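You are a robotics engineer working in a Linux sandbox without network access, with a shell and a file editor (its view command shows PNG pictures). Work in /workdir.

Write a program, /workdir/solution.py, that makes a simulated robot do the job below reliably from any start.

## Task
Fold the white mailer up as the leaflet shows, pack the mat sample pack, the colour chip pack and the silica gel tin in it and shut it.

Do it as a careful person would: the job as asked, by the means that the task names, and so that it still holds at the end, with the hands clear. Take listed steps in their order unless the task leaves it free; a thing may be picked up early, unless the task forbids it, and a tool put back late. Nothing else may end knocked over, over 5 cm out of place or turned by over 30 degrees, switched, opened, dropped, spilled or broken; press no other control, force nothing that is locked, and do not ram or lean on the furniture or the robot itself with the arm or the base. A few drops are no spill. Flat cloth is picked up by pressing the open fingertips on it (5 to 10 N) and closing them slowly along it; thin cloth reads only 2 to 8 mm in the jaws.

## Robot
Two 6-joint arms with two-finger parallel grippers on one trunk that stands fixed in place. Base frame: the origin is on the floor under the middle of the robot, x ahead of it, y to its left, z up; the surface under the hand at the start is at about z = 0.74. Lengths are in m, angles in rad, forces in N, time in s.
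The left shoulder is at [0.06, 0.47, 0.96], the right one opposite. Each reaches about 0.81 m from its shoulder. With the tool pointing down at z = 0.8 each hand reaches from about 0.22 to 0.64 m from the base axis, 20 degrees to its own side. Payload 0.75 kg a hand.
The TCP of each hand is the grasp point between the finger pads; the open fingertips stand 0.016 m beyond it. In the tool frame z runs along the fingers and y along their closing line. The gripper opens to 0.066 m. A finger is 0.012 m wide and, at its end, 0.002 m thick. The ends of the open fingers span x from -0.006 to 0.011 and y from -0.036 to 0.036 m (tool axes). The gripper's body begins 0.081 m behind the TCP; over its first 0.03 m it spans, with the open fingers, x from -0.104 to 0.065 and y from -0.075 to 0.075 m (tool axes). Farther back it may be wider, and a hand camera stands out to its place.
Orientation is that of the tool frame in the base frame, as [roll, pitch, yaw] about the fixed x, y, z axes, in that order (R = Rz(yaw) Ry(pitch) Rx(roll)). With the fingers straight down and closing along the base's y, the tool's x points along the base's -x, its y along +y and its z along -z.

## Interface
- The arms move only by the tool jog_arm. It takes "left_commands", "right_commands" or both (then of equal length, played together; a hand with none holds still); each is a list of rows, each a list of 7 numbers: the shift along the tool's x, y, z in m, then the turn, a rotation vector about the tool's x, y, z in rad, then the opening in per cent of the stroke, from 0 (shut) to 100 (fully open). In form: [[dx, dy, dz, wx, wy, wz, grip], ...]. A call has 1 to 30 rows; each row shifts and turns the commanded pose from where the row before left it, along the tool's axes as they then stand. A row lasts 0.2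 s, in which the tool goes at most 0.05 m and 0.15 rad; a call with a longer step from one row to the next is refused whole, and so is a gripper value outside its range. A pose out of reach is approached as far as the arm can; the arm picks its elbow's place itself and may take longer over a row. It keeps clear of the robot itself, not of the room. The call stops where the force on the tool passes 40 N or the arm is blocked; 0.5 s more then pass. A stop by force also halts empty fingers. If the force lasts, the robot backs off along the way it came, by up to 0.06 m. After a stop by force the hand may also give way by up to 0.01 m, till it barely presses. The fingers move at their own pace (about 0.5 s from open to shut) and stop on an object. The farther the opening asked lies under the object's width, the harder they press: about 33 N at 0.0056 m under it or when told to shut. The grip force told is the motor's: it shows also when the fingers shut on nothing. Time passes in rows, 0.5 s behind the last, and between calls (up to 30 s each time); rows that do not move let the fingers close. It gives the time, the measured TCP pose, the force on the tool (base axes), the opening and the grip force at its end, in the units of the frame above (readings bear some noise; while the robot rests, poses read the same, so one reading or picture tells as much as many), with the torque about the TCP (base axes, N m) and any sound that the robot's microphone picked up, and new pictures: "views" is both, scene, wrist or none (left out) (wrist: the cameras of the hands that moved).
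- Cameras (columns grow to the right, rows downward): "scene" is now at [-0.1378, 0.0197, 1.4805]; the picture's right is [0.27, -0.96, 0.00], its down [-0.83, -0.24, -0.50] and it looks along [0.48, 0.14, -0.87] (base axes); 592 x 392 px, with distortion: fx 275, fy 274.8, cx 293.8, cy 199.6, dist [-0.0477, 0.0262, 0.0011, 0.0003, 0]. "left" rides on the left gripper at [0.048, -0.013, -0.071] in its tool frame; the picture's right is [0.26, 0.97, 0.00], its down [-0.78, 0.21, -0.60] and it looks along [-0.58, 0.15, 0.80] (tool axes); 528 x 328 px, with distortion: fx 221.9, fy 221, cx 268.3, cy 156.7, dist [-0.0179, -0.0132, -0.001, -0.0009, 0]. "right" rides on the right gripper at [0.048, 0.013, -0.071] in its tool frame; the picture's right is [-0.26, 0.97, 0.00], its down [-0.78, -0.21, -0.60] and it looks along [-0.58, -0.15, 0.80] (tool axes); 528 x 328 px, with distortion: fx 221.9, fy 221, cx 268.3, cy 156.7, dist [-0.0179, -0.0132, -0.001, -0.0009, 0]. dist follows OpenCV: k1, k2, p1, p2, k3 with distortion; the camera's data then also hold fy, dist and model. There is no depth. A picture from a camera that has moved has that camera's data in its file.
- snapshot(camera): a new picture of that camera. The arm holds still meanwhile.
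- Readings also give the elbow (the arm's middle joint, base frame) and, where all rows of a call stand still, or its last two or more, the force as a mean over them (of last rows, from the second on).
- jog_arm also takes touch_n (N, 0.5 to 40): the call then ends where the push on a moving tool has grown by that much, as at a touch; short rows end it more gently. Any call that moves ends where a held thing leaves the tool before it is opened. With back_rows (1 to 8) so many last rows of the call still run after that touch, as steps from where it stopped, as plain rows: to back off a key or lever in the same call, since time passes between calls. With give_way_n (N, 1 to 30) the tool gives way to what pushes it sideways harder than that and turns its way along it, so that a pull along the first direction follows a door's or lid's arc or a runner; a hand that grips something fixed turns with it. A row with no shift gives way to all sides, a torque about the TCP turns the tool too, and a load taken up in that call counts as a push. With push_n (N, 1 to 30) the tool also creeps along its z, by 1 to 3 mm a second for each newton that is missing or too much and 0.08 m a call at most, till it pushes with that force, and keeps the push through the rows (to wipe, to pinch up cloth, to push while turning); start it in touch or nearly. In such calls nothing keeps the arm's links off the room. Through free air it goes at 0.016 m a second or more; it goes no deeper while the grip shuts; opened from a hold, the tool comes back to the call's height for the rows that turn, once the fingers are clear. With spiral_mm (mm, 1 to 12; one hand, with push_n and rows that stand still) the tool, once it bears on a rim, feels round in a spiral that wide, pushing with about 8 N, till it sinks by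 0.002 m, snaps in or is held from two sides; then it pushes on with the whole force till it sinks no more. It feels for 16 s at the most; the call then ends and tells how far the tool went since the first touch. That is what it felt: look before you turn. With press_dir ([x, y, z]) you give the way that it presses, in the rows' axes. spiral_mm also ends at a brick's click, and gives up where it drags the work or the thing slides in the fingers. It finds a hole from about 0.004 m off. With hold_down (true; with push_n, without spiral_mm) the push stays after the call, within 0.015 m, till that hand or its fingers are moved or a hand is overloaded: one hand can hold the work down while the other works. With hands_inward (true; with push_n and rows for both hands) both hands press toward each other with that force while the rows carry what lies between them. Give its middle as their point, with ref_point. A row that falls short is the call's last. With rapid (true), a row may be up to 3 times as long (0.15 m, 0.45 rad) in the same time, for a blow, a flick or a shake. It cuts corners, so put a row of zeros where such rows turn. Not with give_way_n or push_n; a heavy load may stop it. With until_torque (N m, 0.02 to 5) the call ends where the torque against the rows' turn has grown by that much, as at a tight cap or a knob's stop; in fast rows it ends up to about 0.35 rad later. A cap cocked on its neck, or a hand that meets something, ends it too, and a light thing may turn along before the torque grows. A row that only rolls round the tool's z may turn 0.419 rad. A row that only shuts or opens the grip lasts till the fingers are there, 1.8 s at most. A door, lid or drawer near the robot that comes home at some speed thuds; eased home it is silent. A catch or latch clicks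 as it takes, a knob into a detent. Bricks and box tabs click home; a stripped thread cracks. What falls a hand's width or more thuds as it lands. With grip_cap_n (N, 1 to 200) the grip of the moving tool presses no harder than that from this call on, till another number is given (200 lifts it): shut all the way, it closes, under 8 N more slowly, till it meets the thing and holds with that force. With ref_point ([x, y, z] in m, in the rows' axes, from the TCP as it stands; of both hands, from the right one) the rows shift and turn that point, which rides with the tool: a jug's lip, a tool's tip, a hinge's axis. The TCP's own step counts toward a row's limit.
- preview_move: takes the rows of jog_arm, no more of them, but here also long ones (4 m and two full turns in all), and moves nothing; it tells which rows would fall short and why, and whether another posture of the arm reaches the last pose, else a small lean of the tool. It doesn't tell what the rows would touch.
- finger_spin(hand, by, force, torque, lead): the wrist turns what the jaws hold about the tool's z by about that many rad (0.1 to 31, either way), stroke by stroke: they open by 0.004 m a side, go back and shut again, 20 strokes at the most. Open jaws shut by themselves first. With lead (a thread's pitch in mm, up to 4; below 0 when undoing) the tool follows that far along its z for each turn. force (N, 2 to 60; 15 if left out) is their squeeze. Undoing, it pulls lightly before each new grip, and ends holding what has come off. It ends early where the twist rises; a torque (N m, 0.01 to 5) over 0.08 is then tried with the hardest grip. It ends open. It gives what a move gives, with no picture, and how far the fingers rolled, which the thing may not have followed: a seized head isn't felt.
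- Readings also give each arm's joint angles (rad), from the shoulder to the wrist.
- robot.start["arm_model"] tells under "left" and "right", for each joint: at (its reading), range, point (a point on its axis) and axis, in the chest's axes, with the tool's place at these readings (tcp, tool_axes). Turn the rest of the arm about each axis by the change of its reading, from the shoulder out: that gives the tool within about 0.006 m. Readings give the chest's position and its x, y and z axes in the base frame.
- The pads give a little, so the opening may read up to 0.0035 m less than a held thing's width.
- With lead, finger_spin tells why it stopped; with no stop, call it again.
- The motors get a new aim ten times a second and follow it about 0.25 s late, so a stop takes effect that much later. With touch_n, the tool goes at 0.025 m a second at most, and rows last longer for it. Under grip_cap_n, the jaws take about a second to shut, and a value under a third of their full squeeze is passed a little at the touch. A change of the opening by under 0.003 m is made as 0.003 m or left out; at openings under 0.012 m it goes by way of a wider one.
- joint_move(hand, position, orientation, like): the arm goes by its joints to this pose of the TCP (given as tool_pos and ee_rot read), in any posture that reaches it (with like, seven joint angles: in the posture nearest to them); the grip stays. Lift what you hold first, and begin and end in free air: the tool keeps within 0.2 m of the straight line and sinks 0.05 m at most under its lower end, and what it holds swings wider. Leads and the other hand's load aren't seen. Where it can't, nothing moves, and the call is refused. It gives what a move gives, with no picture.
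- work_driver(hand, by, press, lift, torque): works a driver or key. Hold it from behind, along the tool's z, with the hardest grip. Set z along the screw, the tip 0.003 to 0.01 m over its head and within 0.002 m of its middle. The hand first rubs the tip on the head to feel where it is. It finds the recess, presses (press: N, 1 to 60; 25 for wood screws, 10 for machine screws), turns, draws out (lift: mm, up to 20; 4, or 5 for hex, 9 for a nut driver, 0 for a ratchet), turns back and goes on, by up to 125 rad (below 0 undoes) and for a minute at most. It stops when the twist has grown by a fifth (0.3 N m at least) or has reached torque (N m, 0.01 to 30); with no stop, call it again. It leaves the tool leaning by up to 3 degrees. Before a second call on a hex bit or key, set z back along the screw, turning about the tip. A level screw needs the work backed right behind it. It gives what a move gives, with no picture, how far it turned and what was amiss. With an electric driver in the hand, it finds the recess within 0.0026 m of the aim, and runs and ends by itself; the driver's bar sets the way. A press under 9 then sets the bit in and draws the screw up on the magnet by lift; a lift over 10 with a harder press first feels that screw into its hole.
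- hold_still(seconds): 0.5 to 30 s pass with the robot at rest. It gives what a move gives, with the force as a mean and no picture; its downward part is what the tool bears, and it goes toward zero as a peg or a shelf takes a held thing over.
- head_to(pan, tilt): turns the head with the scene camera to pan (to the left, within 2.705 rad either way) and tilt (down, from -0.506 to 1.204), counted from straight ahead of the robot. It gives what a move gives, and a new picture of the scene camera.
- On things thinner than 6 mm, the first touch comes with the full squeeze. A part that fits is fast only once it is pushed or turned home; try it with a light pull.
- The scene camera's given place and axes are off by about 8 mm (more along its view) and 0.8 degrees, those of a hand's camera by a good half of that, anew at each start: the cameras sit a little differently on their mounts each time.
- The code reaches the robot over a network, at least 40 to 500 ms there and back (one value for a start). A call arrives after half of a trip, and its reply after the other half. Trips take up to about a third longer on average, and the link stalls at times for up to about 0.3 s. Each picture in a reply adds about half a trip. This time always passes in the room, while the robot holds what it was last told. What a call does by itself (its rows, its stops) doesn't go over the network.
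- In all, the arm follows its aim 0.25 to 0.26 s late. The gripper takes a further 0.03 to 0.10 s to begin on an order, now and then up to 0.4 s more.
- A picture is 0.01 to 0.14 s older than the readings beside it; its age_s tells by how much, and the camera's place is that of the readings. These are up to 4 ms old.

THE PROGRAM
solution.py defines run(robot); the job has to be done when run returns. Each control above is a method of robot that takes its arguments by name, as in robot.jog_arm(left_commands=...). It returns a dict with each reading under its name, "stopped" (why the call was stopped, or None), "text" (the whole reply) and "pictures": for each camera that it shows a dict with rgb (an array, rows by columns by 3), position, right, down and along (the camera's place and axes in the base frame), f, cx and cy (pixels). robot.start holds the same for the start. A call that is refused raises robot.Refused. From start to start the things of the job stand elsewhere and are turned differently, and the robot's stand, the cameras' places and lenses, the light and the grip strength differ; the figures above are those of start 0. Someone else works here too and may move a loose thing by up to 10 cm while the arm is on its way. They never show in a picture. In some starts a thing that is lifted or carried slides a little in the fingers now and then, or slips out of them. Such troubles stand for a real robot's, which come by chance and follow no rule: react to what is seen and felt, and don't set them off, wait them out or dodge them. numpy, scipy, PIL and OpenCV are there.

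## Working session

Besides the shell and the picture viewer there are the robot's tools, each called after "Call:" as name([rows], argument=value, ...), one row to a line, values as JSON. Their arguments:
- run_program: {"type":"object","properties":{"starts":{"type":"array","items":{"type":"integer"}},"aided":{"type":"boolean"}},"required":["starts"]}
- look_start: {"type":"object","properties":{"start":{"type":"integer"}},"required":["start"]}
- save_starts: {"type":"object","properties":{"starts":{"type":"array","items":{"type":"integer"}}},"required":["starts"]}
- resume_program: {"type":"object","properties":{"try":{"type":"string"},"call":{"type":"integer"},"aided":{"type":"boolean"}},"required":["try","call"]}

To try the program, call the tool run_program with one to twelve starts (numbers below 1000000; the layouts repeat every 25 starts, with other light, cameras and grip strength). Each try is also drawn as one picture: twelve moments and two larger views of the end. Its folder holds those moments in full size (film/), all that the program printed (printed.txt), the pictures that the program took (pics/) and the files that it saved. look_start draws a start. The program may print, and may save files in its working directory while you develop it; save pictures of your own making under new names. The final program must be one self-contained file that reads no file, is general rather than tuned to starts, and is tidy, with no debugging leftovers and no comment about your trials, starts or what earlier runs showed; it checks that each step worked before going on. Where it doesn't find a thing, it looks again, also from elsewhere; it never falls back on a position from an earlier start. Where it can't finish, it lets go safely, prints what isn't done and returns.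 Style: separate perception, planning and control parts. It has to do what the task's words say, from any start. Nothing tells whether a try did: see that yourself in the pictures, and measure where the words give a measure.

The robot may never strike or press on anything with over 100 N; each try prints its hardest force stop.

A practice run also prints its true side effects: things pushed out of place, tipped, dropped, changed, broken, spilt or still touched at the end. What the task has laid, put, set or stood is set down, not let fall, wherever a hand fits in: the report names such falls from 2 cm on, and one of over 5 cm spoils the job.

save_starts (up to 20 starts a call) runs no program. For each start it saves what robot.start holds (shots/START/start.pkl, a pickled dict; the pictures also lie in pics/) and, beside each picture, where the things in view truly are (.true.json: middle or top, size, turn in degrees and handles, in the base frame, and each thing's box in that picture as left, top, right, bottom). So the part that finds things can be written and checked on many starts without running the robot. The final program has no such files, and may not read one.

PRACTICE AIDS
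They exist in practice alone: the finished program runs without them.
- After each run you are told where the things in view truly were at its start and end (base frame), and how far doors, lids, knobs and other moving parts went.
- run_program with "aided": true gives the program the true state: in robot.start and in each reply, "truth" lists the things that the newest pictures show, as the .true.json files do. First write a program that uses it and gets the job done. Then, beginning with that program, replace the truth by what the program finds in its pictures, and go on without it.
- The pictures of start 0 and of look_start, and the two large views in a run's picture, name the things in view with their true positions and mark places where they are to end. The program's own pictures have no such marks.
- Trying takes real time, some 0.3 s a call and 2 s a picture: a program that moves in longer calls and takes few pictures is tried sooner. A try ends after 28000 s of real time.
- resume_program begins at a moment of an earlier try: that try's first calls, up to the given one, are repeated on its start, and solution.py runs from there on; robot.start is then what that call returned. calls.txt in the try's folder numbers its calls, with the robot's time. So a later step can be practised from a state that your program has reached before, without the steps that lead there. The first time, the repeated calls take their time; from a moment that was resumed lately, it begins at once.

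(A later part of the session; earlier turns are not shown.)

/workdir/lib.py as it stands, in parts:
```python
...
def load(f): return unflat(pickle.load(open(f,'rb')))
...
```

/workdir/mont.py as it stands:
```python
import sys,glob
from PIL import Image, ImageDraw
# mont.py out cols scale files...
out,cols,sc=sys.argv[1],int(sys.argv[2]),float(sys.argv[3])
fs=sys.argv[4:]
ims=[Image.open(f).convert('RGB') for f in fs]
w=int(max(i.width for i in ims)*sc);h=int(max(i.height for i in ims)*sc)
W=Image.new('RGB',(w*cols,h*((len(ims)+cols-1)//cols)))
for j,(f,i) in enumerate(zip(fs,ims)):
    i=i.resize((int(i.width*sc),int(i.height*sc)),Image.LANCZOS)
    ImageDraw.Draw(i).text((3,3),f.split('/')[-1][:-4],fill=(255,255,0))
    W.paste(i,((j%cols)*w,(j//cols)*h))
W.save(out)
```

```bash
cd /workdir; ls runs | tail -12; ls runs/088_start2 runs/088_start2/film; cat runs/088_start2/log.txt | cut -c1-240; python - <<'P'
import pickle
L=pickle.load(open('layouts.pkl','rb'))
print(type(L)); 
for k in (range(25)):
    v=L[k]
    print(k, v if not isinstance(v,dict) else {a[:6]:[round(x,2) for x in (b if not isinstance(b,dict) else list(b['centre'][:2])+[b['yaw']])] for a,b in v.items()})
P
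```

```text
083_start5
084_start5
085_start5
086_start5
087_start1
087_start2
087_start4
087_start6
087_start8
087_start9
088_start2
089_start6
runs/088_start2:
calls.txt
film
film.png
log.txt
mark228.pkl
mark258.pkl
pics
printed.txt
solution.py
survey258.pkl

runs/088_start2/film:
00_0s.png
01_26s.png
02_48s.png
03_75s.png
04_100s.png
05_122s.png
06_156s.png
07_185s.png
08_231s.png
09_309s.png
10_367s.png
11_438s.png
    . 231 hold:1609 l e[-1 1 0] F[0 1 2] o0.0 g22.6 [374,-25,-92,t0] F=15 i-=16
    . 232 hold:1610 l e[0 0 2] F[-3 -2 4] o0.0 g23.0 [374,-25,-92,t3] B=-3 F=4 i-=16
    . 233 hold:1611 l e[-1 0 -1] F[0 1 2] o0.0 g23.1 [373,-24,-92,t3] B=-3 F=4 i-=16
    . 234 hold:1611 l e[-1 -1 -1] F[1 0 3] o0.0 g22.4 [373,-24,-92,t3] B=-3 F=3 i-=16
    . 236 reach:1972 r e[1 -1 1] F[1 -2 2] o66.0 g0.0 [373,-23,-92,t3] B=-3 F=3 i-=16
    . 237 reach:1974 r e[0 1 0] F[2 -2 2] o66.0 g0.0 [373,-23,-92,t3] B=-3 F=3 i-=16
    . 238 release:1616 l e[1 2 0] F[0 1 -2] o0.0 g22.4 [373,-23,-92,t0] F=9 i-=16
    . 240 hold:1609 l e[-1 0 1] F[0 1 0] o0.0 g22.4 [373,-23,-92,t0] F=9 i-=16
    . 241 hold:1610 l e[-2 -1 1] F[-2 -2 2] o0.0 g22.7 [373,-24,-92,t0] F=9 i-=16
    . 242 hold:1611 l e[1 1 0] F[4 2 9] o0.0 g22.8 [373,-24,-92,t0] F=9 i-=16
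    . 243 hold:1611 l e[0 0 0] F[-2 -1 15] o0.0 g22.5 [373,-24,-92,t0] F=9 i-=16
    . 244 overbend:1979 r e[-2 14 0] F[-2 4 -2] o66.0 g0.1 [373,-24,-92,t0] F=9 i-=16
    . 245 overbend:1979 r e[-3 -2 0] F[-2 4 -3] o66.0 g0.0 [373,-24,-92,t0] F=9 i-=16
    . 247 overbend:1982 r e[1 1 0] F[-1 3 -2] o66.0 g0.0 [373,-24,-92,t0] F=9 i-=16
    . 248 release:1616 l e[0 2 -1] F[2 1 -3] o0.0 g22.6 [374,-24,-92,t0] F=9 i-=16
    . 250 look_from:1641 l e[-1 0 -1] F[2 1 -2] o66.0 g0.1 [374,-24,-92,t0] F=9 i-=16
228 prop back wall 35s:  [374,-24,-92,t0] F=9 i+=15 i-=16 | d(-6,3,-1)  991/1164
stop before start the front wall 258
calls 258 time 35 cpu 12
<class 'dict'>
0 ((0.358, 0.015, np.float64(-2.076941809873252)), {'mat sample pack': (0.509, -0.293, np.float64(-0.05235987755982989)), 'colour chip pack': (0.315, 0.342, np.float64(0.8726646259971648)), 'silica gel tin': (0.536, 0.235, np.float64(-2.0420352248333655))})
1 ((0.471, 0.023, np.float64(1.2042771838760873)), {'mat sample pack': (0.342, -0.341, np.float64(-2.775073510670984)), 'colour chip pack': (0.38, 0.337, np.float64(1.5533430342749532)), 'silica gel tin': (0.606, 0.306, np.float64(-2.670353755551324))})
2 ((0.324, -0.12, np.float64(-2.303834612632515)), {'mat sample pack': (0.402, -0.416, np.float64(0.7853981633974483)), 'colour chip pack': (0.425, 0.288, np.float64(-0.9424777960769379)), 'silica gel tin': (0.511, 0.147, np.float64(-0.6806784082777885))})
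3 ((0.395, 0.149, np.float64(1.6755160819145565)), {'mat sample pack': (0.427, -0.337, np.float64(2.7576202181510405)), 'colour chip pack': (0.317, 0.409, np.float64(-2.321287905152458)), 'silica gel tin': (0.507, 0.401, np.float64(2.356194490192345))})
4 ((0.317, 0.014, np.float64(-1.413716694115407)), {'mat sample pack': (0.493, -0.233, np.float64(-1.8500490071139892)), 'colour chip pack': (0.463, 0.312, np.float64(0.20943951023931956)), 'silica gel tin': (0.326, 0.387, np.float64(0.20943951023931956))})
5 ((0.268, 0.029, np.float64(-1.7278759594743862)), {'mat sample pack': (0.519, -0.276, np.float64(2.6354471705114375)), 'colour chip pack': (0.528, 0.235, np.float64(0.6108652381980153)), 'silica gel tin': (0.358, 0.313, np.float64(-2.4958208303518914))})
6 ((0.356, -0.043, np.float64(-2.478367537831948)), {'mat sample pack': (0.337, -0.43, np.float64(-0.33161255787892263)), 'colour chip pack': (0.303, 0.26, np.float64(-2.670353755551324)), 'silica gel tin': (0.55, 0.212, np.float64(-2.1642082724729685))})
7 ((0.354, 0.041, np.float64(-1.6057029118347832)), {'mat sample pack': (0.621, -0.254, np.float64(2.059488517353309)), 'colour chip pack': (0.417, 0.331, np.float64(-1.6929693744344996)), 'silica gel tin': (0.554, 0.305, np.float64(-0.9773843811168246))})
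8 ((0.353, 0.098, np.float64(-1.5184364492350666)), {'mat sample pack': (0.463, -0.273, np.float64(1.2042771838760873)), 'colour chip pack': (0.42, 0.376, np.float64(-3.1066860685499065)), 'silica gel tin': (0.547, 0.313, np.float64(-1.3264502315156905))})
9 ((0.319, -0.071, np.float64(-1.7278759594743862)), {'mat sample pack': (0.496, -0.332, np.float64(1.5533430342749532)), 'colour chip pack': (0.458, 0.301, np.float64(1.5184364492350666)), 'silica gel tin': (0.563, 0.183, np.float64(2.2165681500327987))})
10 ((0.311, -0.034, np.float64(-1.6406094968746698)), {'mat sample pack': (0.466, -0.268, np.float64(-3.001966313430247)), 'colour chip pack': (0.396, 0.365, np.float64(2.530727415391778)), 'silica gel tin': (0.528, 0.152, np.float64(-1.8151424220741028))})
11 ((0.343, 0.028, np.float64(-2.426007660272118)), {'mat sample pack': (0.356, -0.311, np.float64(1.3439035240356338)), 'colour chip pack': (0.338, 0.248, np.float64(3.001966313430247)), 'silica gel tin': (0.543, 0.305, np.float64(-3.0543261909900767))})
12 ((0.364, -0.024, np.float64(-0.3490658503988659)), {'mat sample pack': (0.386, -0.34, np.float64(-0.13962634015954636)), 'colour chip pack': (0.227, 0.161, np.float64(3.01941960595019)), 'silica gel tin': (0.252, 0.241, np.float64(-2.705260340591211))})
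13 ((0.304, 0.121, np.float64(-0.9773843811168246)), {'mat sample pack': (0.415, -0.188, np.float64(0.767944870877505)), 'colour chip pack': (0.279, 0.522, np.float64(2.478367537831948)), 'silica gel tin': (0.474, 0.408, np.float64(-2.6354471705114375))})
14 ((0.374, 0.02, np.float64(-1.7627825445142729)), {'mat sample pack': (0.541, -0.278, np.float64(-1.7802358370342162)), 'colour chip pack': (0.347, 0.344, np.float64(1.53588974175501)), 'silica gel tin': (0.512, 0.252, np.float64(2.443460952792061))})
15 ((0.388, 0.041, np.float64(-1.1519173063162575)), {'mat sample pack': (0.534, -0.23, np.float64(-2.3911010752322315)), 'colour chip pack': (0.456, 0.432, np.float64(0.4537856055185257)), 'silica gel tin': (0.631, 0.436, np.float64(2.251474735072685))})
16 ((0.43, -0.067, np.float64(2.0943951023931953)), {'mat sample pack': (0.508, -0.347, np.float64(0.8028514559173916)), 'colour chip pack': (0.353, 0.383, np.float64(-0.7155849933176751)), 'silica gel tin': (0.471, 0.176, np.float64(-0.5585053606381855))})
17 ((0.343, 0.16, np.float64(-1.2915436464758039)), {'mat sample pack': (0.351, -0.203, np.float64(-0.4188790204786391)), 'colour chip pack': (0.501, 0.464, np.float64(-1.8151424220741028)), 'silica gel tin': (0.612, 0.362, np.float64(-0.17453292519943295))})
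18 ((0.352, 0.003, np.float64(-1.6406094968746698)), {'mat sample pack': (0.623, -0.295, np.float64(0.05235987755982989)), 'colour chip pack': (0.281, 0.351, np.float64(2.1467549799530254)), 'silica gel tin': (0.416, 0.298, np.float64(0.2617993877991494))})
19 ((0.326, 0.087, np.float64(-1.3962634015954636)), {'mat sample pack': (0.456, -0.218, np.float64(1.1344640137963142)), 'colour chip pack': (0.255, 0.383, np.float64(-2.827433388230814)), 'silica gel tin': (0.454, 0.344, np.float64(2.8797932657906435))})
20 ((0.287, -0.006, np.float64(-1.4311699866353502)), {'mat sample pack': (0.475, -0.277, np.float64(0.9424777960769379)), 'colour chip pack': (0.326, 0.32, np.float64(2.600540585471551)), 'silica gel tin': (0.436, 0.221, np.float64(0.4537856055185257))})
21 ((0.351, 0.118, np.float64(-1.9547687622336491)), {'mat sample pack': (0.533, -0.353, np.float64(-1.7802358370342162)), 'colour chip pack': (0.541, 0.266, np.float64(-1.4835298641951802)), 'silica gel tin': (0.442, 0.432, np.float64(1.361356816555577))})
22 ((0.365, -0.135, np.float64(-1.4660765716752369)), {'mat sample pack': (0.478, -0.423, np.float64(-3.12413936106985)), 'colour chip pack': (0.449, 0.233, np.float64(-0.9075712110370514)), 'silica gel tin': (0.603, 0.112, np.float64(-1.9547687622336491))})
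23 ((0.273, -0.023, np.float64(-1.6057029118347832)), {'mat sample pack': (0.539, -0.395, np.float64(1.5009831567151235)), 'colour chip pack': (0.265, 0.313, np.float64(1.7627825445142729)), 'silica gel tin': (0.515, 0.195, np.float64(-1.4486232791552935))})
24 ((0.331, 0.057, np.float64(-1.6057029118347832)), {'mat sample pack': (0.515, -0.262, np.float64(1.2740903539558606)), 'colour chip pack': (0.494, 0.244, np.float64(0.4537856055185257)), 'silica gel tin': (0.415, 0.365, np.float64(2.6179938779914944))})
```

View /workdir/runs/088_start2/film.png

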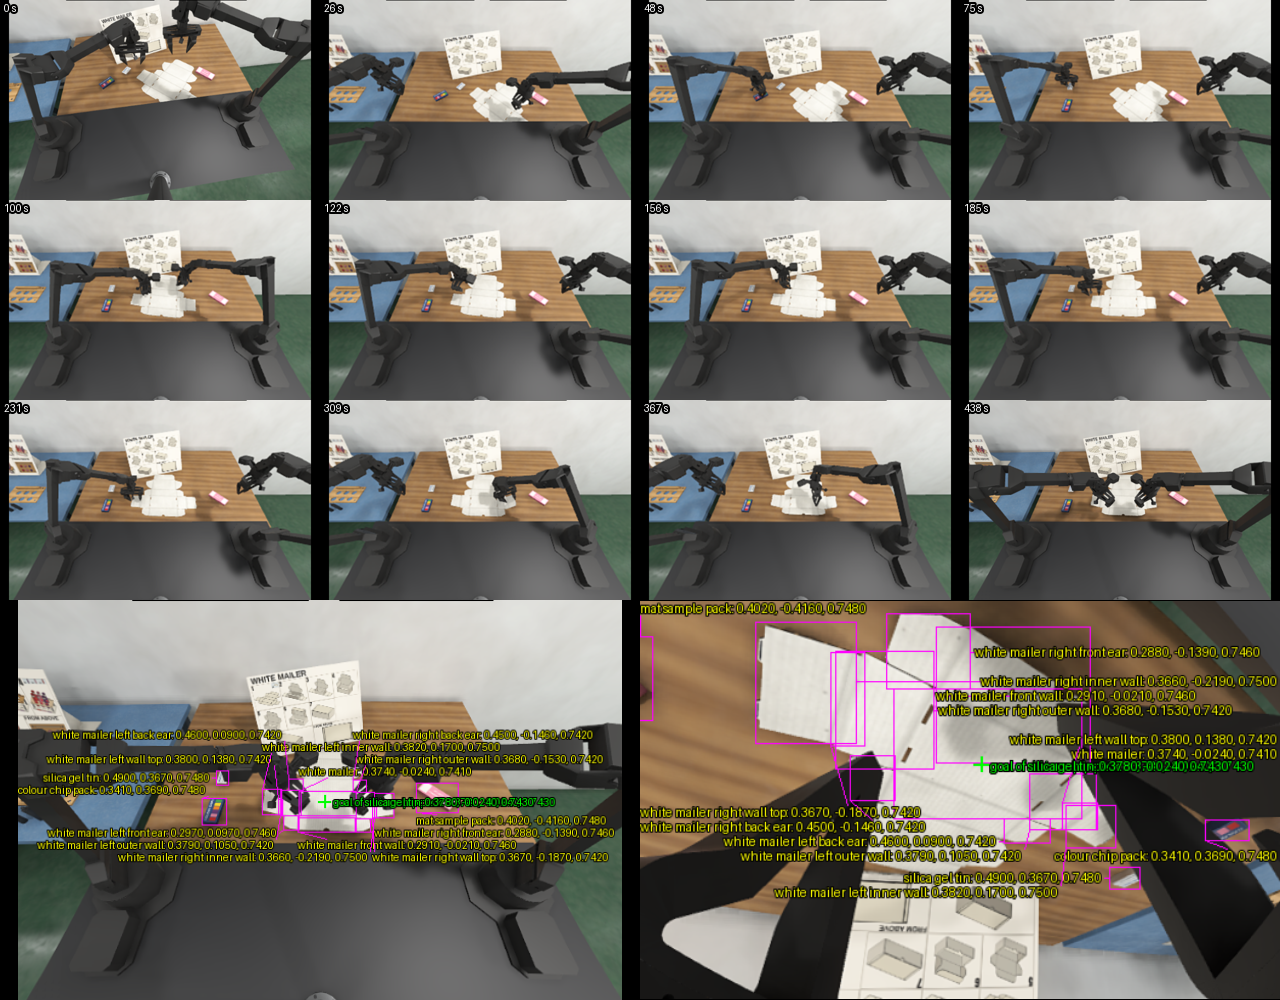

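```bash
cd /workdir; ls runs/088_start2/pics | tail; grep -n 'calib' runs/087_start*/log.txt | cut -c1-220; python mont.py v/a.png 2 1.2 $(ls runs/088_start2/pics/*.png | tail -4); sed -n '/^def far_bounds/,/^def [a-z]*(/p' src/b_perception.py | head -60
```

```text
265_right.json
265_right.png
290_left.json
290_left.png
293_left.json
293_left.png
296_right.json
296_right.png
298_right.json
298_right.png
runs/087_start1/log.txt:1:0 calibrate arms 34s: foot [698. 686. 678.] ['m', 'c', 's'] [6] [471,23,69,t0]  | d(1,0,0) 
runs/087_start1/log.txt:9:112 calibrate arms at bench 55s: foot [695.3 686.  678. ] ['m', 'c', 's'] [6, 10] [399,-4,-90,t0]  | d(-4,-3,-0) 
runs/087_start2/log.txt:1:0 calibrate arms 38s: foot [670. 646. 626.] ['m', 'c', 's'] [6] [324,-120,-132,t0]  | d(-2,1,0) 
runs/087_start2/log.txt:5:67 calibrate arms at bench 37s: foot [664.7 646.  623.3] ['m', 'c', 's'] [6, 10] [372,-21,-97,t0]  | d(-5,3,-0) 
runs/087_start4/log.txt:1:0 calibrate arms 35s: foot [722. 726. 726.] ['m', 'c', 's'] [6] [317,14,-81,t0]  | d(-0,-0,1) 
runs/087_start4/log.txt:10:63 calibrate arms at bench 35s: foot [722. 726. 726.] ['s', 'c', 'm'] [6, 10] [417,0,-89,t0]  | d(3,-3,-0) 
runs/087_start6/log.txt:1:0 calibrate arms 31s: foot [699.3 718.  906. ] ['m', 'c', 's'] [6] [356,-43,-142,t0]  | d(-3,3,-0) 
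runs/087_start6/log.txt:5:63 calibrate arms at bench 41s: foot [699.3 718.  906. ] ['m', 'c', 's'] [6, 10] [422,3,-92,t0]  | d(11,1,-0) 
runs/087_start8/log.txt:1:0 calibrate arms 36s: foot [698.  710.  716.7] ['m', 'c', 's'] [6] [353,98,-87,t0]  | d(3,-3,-1) 
runs/087_start8/log.txt:5:65 calibrate arms at bench 40s: foot [698.  710.  716.7] ['c', 's', 'm'] [6, 10] [415,3,-89,t0]  | d(0,-4,-0) 
runs/087_start9/log.txt:1:0 calibrate arms 33s: foot [638. 650. 658.] ['m', 'c', 's'] [6] [319,-71,-99,t0]  | d(-4,-2,-1) 
runs/087_start9/log.txt:6:83 calibrate arms at bench 39s: foot [638. 650. 658.] ['m', 'c', 's'] [6, 10] [371,22,-90,t0]  | d(-7,-1,-0) 
def far_bounds(view, mailer, packs):
    """The line, as rows of x and y, beyond which the table is not free: the leaflet stands there."""
    grid = table_grid(4 * MM, TABLE, np.array([0.97, 0.0]), 0.42)[:130, ::3]
    pale = (1 - view.wood) * (view.pale > 0.3) * (1 - silhouette(view, mailer, packs, 3))
    taken = view.sample(pale, view.project(grid)) > 0.5
    sums = np.cumsum(taken, 0)
    begins = taken[:-40] & (sums[4:-36] - sums[:-40] > 2) & (sums[40:] - sums[:-40] > 24)
    begins[-1] = True
    return np.c_[median_filter(grid[begins.argmax(0), 0, 0], 5), grid[0, :, 1]]


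def bare(view, points, mailer, pack):
```

View /workdir/v/a.png

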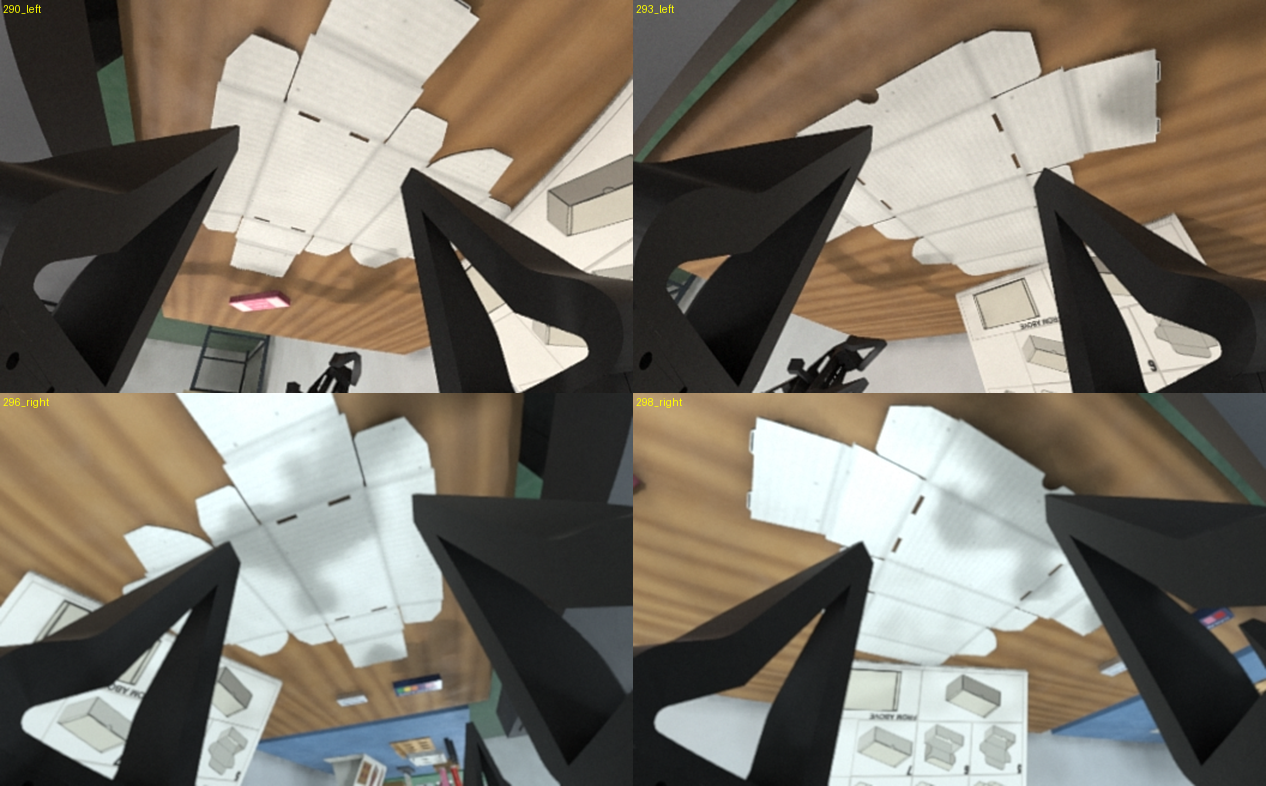

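```bash
cd /workdir; grep -n '^def \|^class ' src/b_perception.py; sed -n '1,/^class Fit/p' src/b_perception.py | head -290; grep -h 'TROUBLE\|ended' runs/087_start4/log.txt | cut -c1-250
```

```text
7:class View:
61:def given_pose(picture):
68:def table_grid(step, height, near=None, reach=0.0):
75:def best_match(grid, allowed, inside, outside, shapes, rim):
97:def find_mailer(view, mailer, reach=None, swing=12):
118:def silhouette(view, mailer, packs=(), margin=0):
126:def far_bounds(view, mailer, packs):
137:def bare(view, points, mailer, pack):
143:def pack_colour(view, name):
153:def find_pack(view, name, mailer, near=None):
179:def rim_points(name, step=4.0):
195:class Wire:
234:class Outline:
267:def seek_edges(view, outline, width):
285:def tally(views, mailer, width=2.5):
296:def support(views, mailer, width=2.5):
302:def solve(residuals, values, sigmas, scale, rounds=3):
314:class Fit:
353:def scanned(views, mailer, name):
362:def track(views, shapes, fixed):
383:def seek_hull(view, corners, image, width, least, nudge=None, wanted=lambda i, j: True):
406:def fit_pack(view, pack):
430:def measure_pack(view, pack, mailer):
436:def fit_fingers(view, opening):
458:class Calibration:


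# ======================================================================================
# Perception
# ======================================================================================

class View:
    """A picture, its lens, and the best known pose of its camera."""

    def __init__(self, picture, place=None, axes=None, doubt=(8 * MM, 0.014)):
        self.picture, self.doubt = picture, doubt
        self.place, self.axes = given_pose(picture) if place is None else (place, axes)
        self.rgb = np.asarray(picture['rgb'])[..., :3]
        colours = gaussian_filter(self.rgb.astype(np.float32), (0.7, 0.7, 0))
        low, high = np.percentile(colours[..., 2], [93, 98])
        white = np.median(colours[(colours[..., 2] >= low) & (colours[..., 2] <= high)], 0)
        if white[2] < 110 or np.ptp(white) > 0.2 * white[2]:
            white = np.full(3, 190.0)
        self.white, self.colours = white[2], (colours / white).astype(np.float32)
        red, green, blue = np.moveaxis(self.colours, 2, 0)
        self.pale = blue - 0.5 * np.maximum(red - blue, 0)
        self.card = ((blue > 0.76 * red) & (red > 0.76 * blue) & (blue > 0.36)).astype(np.float32)
        self.wood = ((blue < 0.72 * red) & (green > blue) & (red > 0.17)).astype(np.float32)
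        dark = (blue < 1.4 * red + 0.04) & (self.colours.max(2) < np.where(blue > 0.72 * red, 0.36, 0.17))
        self.hidden = cv2.dilate(cv2.morphologyEx(dark.astype(np.float32), cv2.MORPH_OPEN, np.ones((6, 6))),
                                 np.ones((9, 9)))

    def pose(self, nudge=None):
        if nudge is None:
            return self.place, self.axes
        return self.place + nudge[:3], turn(nudge[3:]) @ self.axes

    def nudged(self, nudge):
        view = copy.copy(self)
        view.place, view.axes = self.pose(nudge)
        return view

    def project(self, points, nudge=None):
        """Pixels of points; those behind the camera land far outside the picture."""
        place, axes = self.pose(nudge)
        seen = (np.asarray(points) - place) @ axes
        depth = np.maximum(seen[..., 2], 1e-4)
        x, y = seen[..., 0] / depth, seen[..., 1] / depth
        lens = self.picture
        k1, k2, p1, p2 = lens.get('dist', (0, 0, 0, 0))[:4]
        r2 = np.minimum(x * x + y * y, 2.5)
        gain = 1 + k1 * r2 + k2 * r2 * r2
        return np.stack([lens['f'] * (x * gain + 2 * p1 * x * y + p2 * (r2 + 2 * x * x)) + lens['cx'],
                         lens.get('fy', lens['f']) * (y * gain + p1 * (r2 + 2 * y * y) + 2 * p2 * x * y)
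                         + lens['cy']], -1)

    def inside(self, pixels, margin=3):
        size = np.array(self.rgb.shape[1::-1])
        return np.all((pixels >= margin) & (pixels <= size - 1 - margin), -1)

    @staticmethod
    def sample(image, pixels):
        return map_coordinates(image, [pixels[..., 1], pixels[..., 0]], order=1)


def given_pose(picture):
    left, _, right = np.linalg.svd(np.column_stack([picture['right'], picture['down'], picture['along']]))
    return np.array(picture['position'], float), left @ right


# ---------------------------------------------------------------- finding things roughly

def table_grid(step, height, near=None, reach=0.0):
    """Points of a level grid over the table, or round a place on it; rows run along x, columns along y."""
    low, high = ((-0.1, -0.7), (0.95, 0.7)) if near is None else (near[:2] - reach, near[:2] + reach)
    x, y = np.meshgrid(*[np.arange(a, b, step) for a, b in zip(low, high)], indexing='ij')
    return np.stack([x, y, np.full(x.shape, height)], -1)


def best_match(grid, allowed, inside, outside, shapes, rim):
    """Slide shapes over a grid, and find where one best covers the first evidence and is ringed by the second.

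    Each shape is a set of convex polygons. Gives the score, the grid's point and the shape's number.
    """
    step, best = grid[1, 0, 0] - grid[0, 0, 0], (-np.inf, None, 0)
    half = int((max(np.abs(polygon[:, :2]).max() for polygons in shapes for polygon in polygons) + rim) / step) + 2
    size = [fft.next_fast_len(max(count, half + 1) + half, True) for count in inside.shape]
    spectra = fft.rfft2(np.array([inside, outside], np.float32), size)
    for number, polygons in enumerate(shapes):
        shape = np.zeros((2 * half + 1,) * 2, np.uint8)
        for polygon in polygons:
            cv2.fillConvexPoly(shape, np.round((half - polygon[:, 1::-1] / step) * 8).astype(np.int32), 1, shift=3)
        ring = cv2.dilate(shape, np.ones((2 * round(rim / step) + 1,) * 2, np.uint8)) - shape
        masks = np.array([shape / shape.sum(), ring / ring.sum()], np.float32)
        score = fft.irfft2(np.sum(spectra * fft.rfft2(masks, size), 0), size)[half:, half:]
        score = score[:grid.shape[0], :grid.shape[1]] * allowed
        spot = np.unravel_index(score.argmax(), score.shape)
        best = max(best, (score[spot], grid[spot], number), key=lambda option: option[0])
    return best


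def find_mailer(view, mailer, reach=None, swing=12):
    """The rough pose of a mailer of known shape, by its silhouette, and how much is in evidence (0 to 1).

    With reach it is sought only that far from its last place, and turned by no more than swing degrees.
    """
    grid = table_grid(5 * MM, TABLE + CARD * MM)
    pixels = view.project(grid)
    evidence = (view.sample(view.card, pixels) - view.sample(view.wood, pixels)) / 2
    allowed = True if reach is None else np.linalg.norm(grid - mailer.origin, axis=-1) < reach
    yaws = mailer.yaw + np.radians(np.arange(0, 360, 3) if reach is None else np.arange(-swing, swing + 1, 3))

    def cast(points):
        rays = points - view.place
        return view.place + rays * (grid[0, 0, 2] - view.place[2]) / rays[:, 2:] - mailer.origin

    turned = [mailer.placed(mailer.x, mailer.y, yaw) for yaw in yaws]
    score, spot, number = best_match(grid, allowed, evidence, -evidence,
                                     [[cast(shape.face(name)) for name in PANELS] for shape in turned], 20 * MM)
    return (mailer if spot is None else mailer.placed(*spot[:2], wrap(yaws[number]))), score


def silhouette(view, mailer, packs=(), margin=0):
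    """One where the mailer or the packs cover the picture, else zero."""
    mask = np.zeros(view.rgb.shape[:2], np.float32)
    for corners in [mailer.face(name) for name in PANELS] + [pack.cloud() for pack in packs]:
        cv2.fillConvexPoly(mask, cv2.convexHull(np.clip(view.project(corners), -3e3, 3e3).round().astype(np.int32)), 1)
    return cv2.dilate(mask, np.ones((2 * margin + 1,) * 2))


def far_bounds(view, mailer, packs):
    """The line, as rows of x and y, beyond which the table is not free: the leaflet stands there."""
    grid = table_grid(4 * MM, TABLE, np.array([0.97, 0.0]), 0.42)[:130, ::3]
    pale = (1 - view.wood) * (view.pale > 0.3) * (1 - silhouette(view, mailer, packs, 3))
    taken = view.sample(pale, view.project(grid)) > 0.5
    sums = np.cumsum(taken, 0)
    begins = taken[:-40] & (sums[4:-36] - sums[:-40] > 2) & (sums[40:] - sums[:-40] > 24)
    begins[-1] = True
    return np.c_[median_filter(grid[begins.argmax(0), 0, 0], 5), grid[0, :, 1]]


def bare(view, points, mailer, pack):
    """Whether nothing but the table shows at these points, as far as the arms, the mailer or a pack do not hide it."""
    free = np.max([view.wood, view.hidden, silhouette(view, mailer, [pack], 3)], 0)
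    return np.mean(view.sample(free, view.project(points * [1, 1, 0] + TABLE * UP))) > 0.9


def pack_colour(view, name):
    """How strongly each pixel has a pack's colour: pink, navy or white. From one on it is taken to have it."""
    red, green, blue = np.moveaxis(view.colours, 2, 0)
    if name == MAT:
        return np.minimum(red - green, 2 * (blue - green) + 0.1 * red) / (0.03 + 0.06 * red)
    if name == CHIPS:
        return (blue - red) / (0.025 + 0.1 * blue)
    return 5 * view.pale - 1


def find_pack(view, name, mailer, near=None):
    """The rough pose of a pack on the table, by its colour and size, or None; near is where it was seen last."""
    pack = Pack(name, 0, 0, 0)
    grid = table_grid(4 * MM, TABLE + pack.size[2], np.array([0.45, 0]) if near is None else near.origin,
                      0.6 if near is None else 0.17)
    grid = grid[(grid[:, 0, 0] > 0.1) & (grid[:, 0, 0] < 0.85)]
    pixels = view.project(grid)
    pink, navy, white = (pack_colour(view, other) > 1 for other in (MAT, CHIPS, TIN))
    known = np.maximum(view.hidden, silhouette(view, mailer) * view.card)
    foreign = (1 - view.wood) * (1 - known)
    own = {MAT: np.maximum(0.7 * white, pink), CHIPS: np.maximum(0.8 * (np.abs(view.pale - 0.85) > 0.25), navy),
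           TIN: white * view.card - pink}
    inside, outside = (view.sample(evidence.astype(np.float32), pixels)
                       for evidence in (foreign * own[name] - 0.3 * view.wood, -1.5 * foreign - 0.25 * (known - view.hidden)))
    yaws = np.radians(np.arange(0, 180, 6))
    shapes = [[pack.placed(0, 0, yaw).cloud()[[0, 2, 6, 4]]] for yaw in yaws]
    score, spot, number = best_match(grid, view.inside(pixels), inside, outside, shapes, 16 * MM)
    pack = pack.placed(*spot[:2], yaws[number])
    top = view.project(pack.cloud(4 * MM) * [1, 1, 0] + UP * (TABLE + pack.size[2]))
    shown = np.mean(view.sample(view.hidden, top) < 0.5)
    coloured = np.mean(view.sample(pack_colour(view, name), top) > 1)
    return pack if shown > 0.3 and score > (0.6 if name == TIN else 0.3) * shown and coloured > 0.2 * shown else None


# ------------------------------------------------------------ fitting the mailer to its edges

def rim_points(name, step=4.0):
    """Points along a panel's outline with their outward normals, but for the notch and tabs."""
    outline, points, normals = PANELS[name].outline, [], []
    for a, b in zip(outline, np.roll(outline, -1, 0)):
        count = int(np.linalg.norm(b - a) / step)
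        points += [a + (b - a) * (i + 0.5) / count for i in range(count)]
        normals += [unit([b[1] - a[1], a[0] - b[0]])] * count
    points, normals = np.array(points), np.array(normals)
    x, y = np.abs(points).T
    keep = ~((points[:, 1] < -110) & (x < 13)) & ~((x > 224) & (np.abs(y - 27.5) < 12))
    return points[keep], np.c_[normals, np.zeros(len(normals))][keep]


RIMS = {name: rim_points(name) for name in PANELS}


class Wire:
    """Points along all cut edges, creases and slots of the blank, halfway through the card."""

    def __init__(self):
        names, rows = list(PANELS), []
        for index, (name, panel) in enumerate(PANELS.items()):
            for point, normal in zip(*RIMS[name]):
                beside = [other for other in PANELS if other != name
                          and PANELS[other].depth(point + 0.8 * normal[:2]) > 0]
                if not any(PANELS[other].parent == name for other in beside):
                    crease = panel.parent in beside
                    rows.append([*point, *normal[:2], index, names.index(panel.parent) if crease else index, 0])
        rows += [[91 * s, y * t, s, 0, 0, 0, 1] for s in (1, -1) for t in (1, -1) for y in np.arange(20, 36, 3)]
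        rows = np.array(rows)
        self.points = np.c_[rows[:, :2], np.full(len(rows), CARD / 2)] * MM
        self.outward = np.c_[rows[:, 2:4], np.zeros(len(rows))]
        self.panel, self.partner, self.slot = rows[:, 4].astype(int), rows[:, 5].astype(int), rows[:, 6] > 0
        self.cut = self.panel == self.partner
        self.walls = np.array([np.resize(np.c_[panel.inward, np.sum(panel.outline * panel.inward, 1) * MM], (10, 3))
                               for panel in PANELS.values()], np.float32)

    def placed(self, frames, chosen=slice(None)):
        origins, axes = (part[self.panel[chosen]] for part in frames)
        return origins + np.einsum('nij,nj->ni', axes, self.points[chosen])

    def hits(self, frames, place, points):
        """For each panel, how far along the rays from place (1 at the points) it is met; inf if it is not."""
        origins, axes = frames
        start = np.einsum('pi,pij->pj', place - origins, axes)[:, None].astype(np.float32)
        rays = ((points - place) @ axes).astype(np.float32)
        along = (CARD / 2 * MM - start[..., 2]) / np.where(rays[..., 2] == 0, 1e-9, rays[..., 2])
        spots = start[..., :2] + along[..., None] * rays[..., :2]
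        depths = self.walls[..., :2] @ spots.transpose(0, 2, 1) - self.walls[..., 2:]
        return np.where((along > 0) & (depths.min(1) > -0.3 * MM), along, np.inf)


WIRE = Wire()


class Outline:
    """The edges of the mailer that a view should show: steps from card to table, and dark lines on card."""

    def __init__(self, view, mailer, nudge=None):
        frames, (place, camera) = mailer.frames(), view.pose(nudge)
        points, axes = WIRE.placed(frames), frames[1][WIRE.panel]
        outward, across = np.einsum('nij,nj->ni', axes, WIRE.outward), axes[:, :, 2]
        pixels = view.project(points, nudge)
        tangents = view.project(points + np.cross(across, outward) * MM, nudge) - pixels
        normals = unit(tangents)[:, ::-1] * [1, -1]
        scale = view.picture['f'] / np.maximum((points - place) @ camera[:, 2], 0.01)
        thickness = np.where(WIRE.slot[:, None], outward * 5, across * CARD) * MM
        half = np.abs(np.sum((view.project(points + thickness / 2, nudge) - pixels) * normals, 1))
        half = np.where(WIRE.cut, half, scale * CARD / 2 * MM)
        dark = WIRE.slot | (WIRE.cut & (np.sum((place - points) * outward, 1) > 0))
        sidestep = normals @ camera[:, :2].T * ((half + 2.5) / scale)[:, None]
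        hits = WIRE.hits(frames, place, np.vstack([points, points - sidestep, points + sidestep]))
        hits = hits.reshape(len(PANELS), 3, -1)
        _, behind, ahead = np.isfinite(hits).any(0)
        for own in (WIRE.panel, WIRE.partner):
            hits[own, :, np.arange(len(points))] = np.inf
        covered = (1 - hits.min(0)) * view.picture['f'] / scale > np.array([[4], [25], [25]]) * MM
        seen = view.inside(pixels, 6) & ~covered.any(0) & (np.linalg.norm(tangents, axis=1) > 0.25 * scale * MM)
        line = behind & ahead & dark & (half > 0.45)
        self.chosen = np.flatnonzero(seen & (line | (behind != ahead)) & (view.sample(view.hidden, pixels) < 0.5))
        self.line, self.normals = line[self.chosen], (normals * np.where(behind, 1, -1)[:, None])[self.chosen]
        self.shifts = np.where(line, 0, np.where(dark, -half, half))[self.chosen]
        self.pixels = pixels[self.chosen] + self.shifts[:, None] * self.normals
        rays = points[self.chosen] - place
        ground = place + rays * ((TABLE - place[2]) / np.minimum(rays[:, 2], -1e-6))[:, None]
        self.sure = self.line | ((np.abs(ground[:, 0] - 0.45) < 0.24) & (np.abs(ground[:, 1]) < 0.5))


def seek_edges(view, outline, width):
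    """Along each normal of an outline: the offset at which its edge shows, and whether it does."""
    steps = np.arange(-width - 3, width + 3.01, 0.5)
    line = outline.pixels[:, None] + steps[:, None] * outline.normals[:, None]
    beside = outline.normals[:, None, ::-1] * [1, -1]
    pale = (view.sample(view.pale, line + beside) + view.sample(view.pale, line - beside)) / 2
    card, wood = view.sample(view.card, line) > 0.5, view.sample(view.wood, line) > 0.5
    falls = (pale[:, 5:-7] - pale[:, 7:-5]) / 0.045 * (card[:, :-12] & wood[:, 12:])
    banks = np.minimum(pale[:, :-12], pale[:, 12:])
    dips = (banks - pale[:, 6:-6]) / (0.04 + 0.1 * np.maximum(banks, 0)) * (card[:, :-12] & card[:, 12:])
    response, offsets = np.where(outline.line[:, None], dips, falls), steps[6:-6]
    best = np.argmax(response * (1 - 0.4 * (offsets / width) ** 2), 1)
    rows, index = np.arange(len(best)), np.clip(best, 1, len(offsets) - 2)
    before, peak, after = (response[rows, index + k] for k in (-1, 0, 1))
    found = (peak > 1) & (best == index) & (peak >= np.maximum(before, after))
    return offsets[index] + 0.25 * (before - after) / np.minimum(before - 2 * peak + after, -1e-6), found


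def tally(views, mailer, width=2.5):
    """For each panel, how many of its edge points show, and how many should and do not."""
    shown, missing = np.zeros((2, len(PANELS)))
    for view in views:
        outline = Outline(view, mailer)
        offsets, found = seek_edges(view, outline, width)
   TROUBLE 23 the colour chip pack is not where it was set_aside:1862 pick_up:1806 look_at_pack:1758 l e[-1 3 1] F[0 0 1] o66.1 gNone r e[0 -1 0] F[0 1 0] o66.1 gNone [317,14,-81,t0] 
   TROUBLE 241 a move ended early: stopped in row 17 (left hand): the force on the tool passed its limit at 40 N (the readings are from raise_front:2011 overbend:1979 l e[0 0 0] F[1 1 0] o0.0 g0.1 r e[0 0 0] F[-2 1 2] o37.0 g0.1 [427,5,-82,t0] B=40 F
```

```bash
cd /workdir; sed -n '/^def track/,/^def fit_fingers/p' src/b_perception.py; grep -n -B3 -A3 'TROUBLE 241' runs/087_start4/log.txt | cut -c1-330; sed -n '236,246p' runs/087_start4/calls.txt | cut -c1-250; cat lib.py | head -40
```

```text
def track(views, shapes, fixed):
    """The fit of the mailer that is known to be near one of these shapes. The fixed creases are not doubted."""
    worked = [name for name in shapes[0].folds if np.ptp([shape.folds[name] for shape in shapes]) > 6]
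    fit = max((Fit(views, shape, worked, (12 * MM, 0.08), (18, 10, 6, 4), 4.0) for shape in shapes),
              key=lambda option: support(option.views, option.mailer, 3.5))
    for _ in range(2):
        mailer, (shown, missing) = fit.mailer, tally(fit.views, fit.mailer)
        doubted = [name for name, good, bad in zip(PANELS, shown, missing) if name not in ('base', *fixed)
                   and (name in worked or bad > 5 + good)]
        for name in doubted:
            mailer = scanned(fit.views, mailer, name)
        loose = [name for name, fold in mailer.folds.items() if name not in fixed and (abs(fold) > 3 or name in worked)]
        unchanged = all(abs(mailer.folds[name] - fit.mailer.folds[name]) < 8 for name in doubted)
        fit, worked = Fit(views, mailer, loose, widths=(6, 4, 3, 2.5), fold_doubt=5.0), []
        if unchanged:
            break
    return fit


# ------------------------------------------------------- fitting packs and fingers to their edges

def seek_hull(view, corners, image, width, least, nudge=None, wanted=lambda i, j: True):
    """Where an image falls off most steeply near the outline of a convex body.

    Gives for each find the body's point as a mix of its corners, the pixel and the normal; and the number sought.
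    """
    pixels, steps = view.project(corners, nudge), np.arange(-width, width + 0.1, 0.25)
    hull = cv2.convexHull(pixels.astype(np.float32), returnPoints=False)[:, 0]
    mixes, normals = [np.zeros((0, len(corners)))], [np.zeros((0, 2))]
    for i, j in zip(hull, np.roll(hull, -1)):
        length = np.linalg.norm(pixels[j] - pixels[i])
        if wanted(i, j) and length < 2000:
            parts = np.arange(3, length - 2.5, 2.5)[:, None] / length
            mixes.append((1 - parts) * np.eye(len(corners))[i] + parts * np.eye(len(corners))[j])
            normal = unit(pixels[j] - pixels[i])[::-1] * [1, -1]
            normals.append(np.tile(normal * np.sign(normal @ (pixels[i] - pixels.mean(0))), (len(parts), 1)))
    mixes, normals = np.vstack(mixes), np.vstack(normals)
    line = view.project(mixes @ corners, nudge)[:, None] + steps[:, None] * normals[:, None]
    profile, shown = view.sample(image, line), view.inside(line, 0).all(1)
    falls = profile[:, :-4] - profile[:, 4:]
    found = shown & (falls.max(1) > least)
    return mixes[found], line[np.arange(len(line)), falls.argmax(1) + 2][found], normals[found], len(mixes)


def fit_pack(view, pack):
    """A pack fitted to its outline, or None if that does not show. Of the tin only the label is seen."""
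    def model(values):
        return pack.placed(*(values + [pack.x, pack.y, pack.yaw]))

    def corners(values):
        return model(values).cloud()[1::2] if pack.name == TIN else model(values).cloud()

    def residuals(values):
        return np.sum((view.project(mixes @ corners(values)) - targets) * normals, 1)

    glare = 5 * (view.pale - 0.55) * (pack.floor == TABLE) - 4 * (pack.floor > TABLE)
    image, values = np.clip(np.maximum(pack_colour(view, pack.name), glare), -1.0, 3.0), np.zeros(3)
    pixel = view.picture['f'] * MM / np.linalg.norm(pack.origin - view.place)
    for width in np.maximum(np.array([8, 5, 3]) * pixel, 2.5):
        mixes, targets, normals, sought = seek_hull(view, corners(values), image, width, 0.25)
        clear = view.sample(view.hidden, targets + 3 * normals) < 0.5
        mixes, targets, normals = mixes[clear], targets[clear], normals[clear]
        if len(mixes) < 6:
            return None
        values = solve(residuals, values, np.array([6 * MM, 6 * MM, 0.12]), width / 4)[0]
    return model(values) if np.sum(np.abs(residuals(values)) < max(1.2, 1.5 * pixel)) > 0.4 * sought else None


def measure_pack(view, pack, mailer):
    """A pack's exact pose, or None if it is not near its last place."""
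    rough = find_pack(view, pack.name, mailer, pack)
    return rough and fit_pack(view, rough)


def fit_fingers(view, opening):
15-   MOVED 217 white  [414.   0. 742. -89.   0.] -> [426.   2. 742. -83.   0.]
16-204 raise front wall 24s:  [426,3,-83,t0] B=40 F=47 i+=16 i-=16 w+=5 | d(4,-3,-0) w+:0 618/729
17-   ! 241 stopped in row 17 (left hand): the force on the tool passed its limit at 40 N (the readings are from after the stop); the commanded pose is now the measured one
18:   TROUBLE 241 a move ended early: stopped in row 17 (left hand): the force on the tool passed its limit at 40 N (the readings are from raise_front:2011 overbend:1979 l e[0 0 0] F[1 1 0] o0.0 g0.1 r e[0 0 0] F[-2 1 2] o37.0 g0.1 [427,5,-82,t0] B=40 F=140 FE+=-9 FE-=-9 i+=16 i-=16 w+=5
19-   MOVED 242 white  [426.   2. 742. -83.   0.] -> [472.  17. 742. -78.   1.]
20-228 raise front wall 17s:  [472,17,-78,t0] B=38 F=71 i+=16 i-=16 w+=5 | d(-42,-17,-5) F:47 w+:0
21-249 find mailer again 34s:  [472,17,-78,t0] B=38 F=71 i+=16 i-=16 w+=5 | d(5,-3,-0) w+:0 308/753 744/941
236 445.8 s jog_arm
237 446.6 s jog_arm
238 447.4 s jog_arm
239 448.2 s jog_arm
240 449.4 s jog_arm
241 453.6 s jog_arm
242 454.6 s jog_arm
243 455.8 s jog_arm
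244 457.2 s jog_arm
245 459.0 s jog_arm
246 460.0 s jog_arm
import pickle,time,json,glob,sys
for _f in sorted(glob.glob('/workdir/src/[a-e]_*.py')): exec(compile(open(_f).read(),_f,'exec'))
np.set_printoptions(precision=1,suppress=True,linewidth=200)
def save(n,im): cv2.imwrite('/workdir/v/'+n+'.png',im[...,::-1])
def seat_of(r,h):
    P=np.array(r[h+'_tool_pos']);S=Rotation.from_euler('xyz',r[h+'_ee_rot']).as_matrix();c,R=given_pose(r['pictures'][h])
    return inverse(h,P,S),(S.T@(c-P),S.T@R)
def draw(view,m,nudge=None,sc=2):
    im=cv2.resize(view.rgb,None,fx=sc,fy=sc,interpolation=cv2.INTER_CUBIC); o=Outline(view,m,nudge); off,fo=seek_edges(view,o,2.5)
    for u,f,l,su in zip((o.pixels+.5)*sc-.5,fo&(np.abs(off)<1.2),o.line,o.sure): cv2.circle(im,(int(round(u[0])),int(round(u[1]))),1,((0,255,255) if l else (0,255,0)) if f else ((255,0,255) if l else (255,0,0)) if su else (0,0,255),-1)
    return im
TN={'front wall':'front','back wall':'back','lid':'lid','tuck flap':'tuck'}
for _w,_m in (('left','-'),('right','+')):
    for _a,_b in (('outer wall','outer'),('wall top','top'),('inner wall','inner'),('front ear','front ear'),('back ear','back ear'),('lid wing','wing')): TN[f'{_w} {_a}']=_b+_m
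def true_folds(T): return {TN[t['name'][13:]]:t['now'] for t in T or [] if t['name'][13:] in TN and 'now' in t}
def true_pose(T): return next(((*t['centre'][:2],np.radians(t['yaw'])) for t in T or [] if t['name']=='white mailer'),None)
exec(open('/workdir/hand.py').read())
def load_view(f):
    d=pickle.load(open(f,'rb')); v=View(d['picture'],d['place'],d['axes'],d['doubt']); b=d['box']; return v,Mailer(*b),d
def unflat(o):
    if isinstance(o,Counter): return o
    if isinstance(o,dict): return {k:unflat(v) for k,v in o.items()}
    if type(o) is tuple and len(o)==5 and isinstance(o[0],str) and o[0]=='VIEW': return View(*o[1:])
    if type(o) is tuple and len(o)==3 and isinstance(o[0],str) and o[0]=='OBJ':
        x=object.__new__(globals()[o[1]]); x.__dict__.update(unflat(o[2])); return x
    if type(o) in (list,tuple): return type(o)(unflat(v) for v in o)
    return o
def load(f): return unflat(pickle.load(open(f,'rb')))
def load_work(run,n):
    s=load(f'/workdir/runs/{run}/mark{n}.pkl'); W=object.__new__(Workplace); W.__dict__.update(s['work']); c=Calibration(); c.__dict__.update(s['cal']); W.cal=c
    W.arms={h:Arm(h,c) for h in SIDE}
    for h,a in W.arms.items(): a.__dict__.update(s['arms'][h])
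    W.F,W.P=s['F'],s['P']
    return W
def pic(f):
    j=json.load(open(f[:-4]+'.json')); j['rgb']=cv2.imread(f)[...,::-1].copy(); return j
def cl(h,g,box,others=(),skip=('base',)):
    pts=np.vstack([box.at(p.points,n) for n,p in PANELS.items() if n not in skip]+list(others))
    pts=pts[pts[:,2]>TABLE+.012]
    T=Travel(h,g.opening,pts); T.boxes=T.boxes[2:]
```

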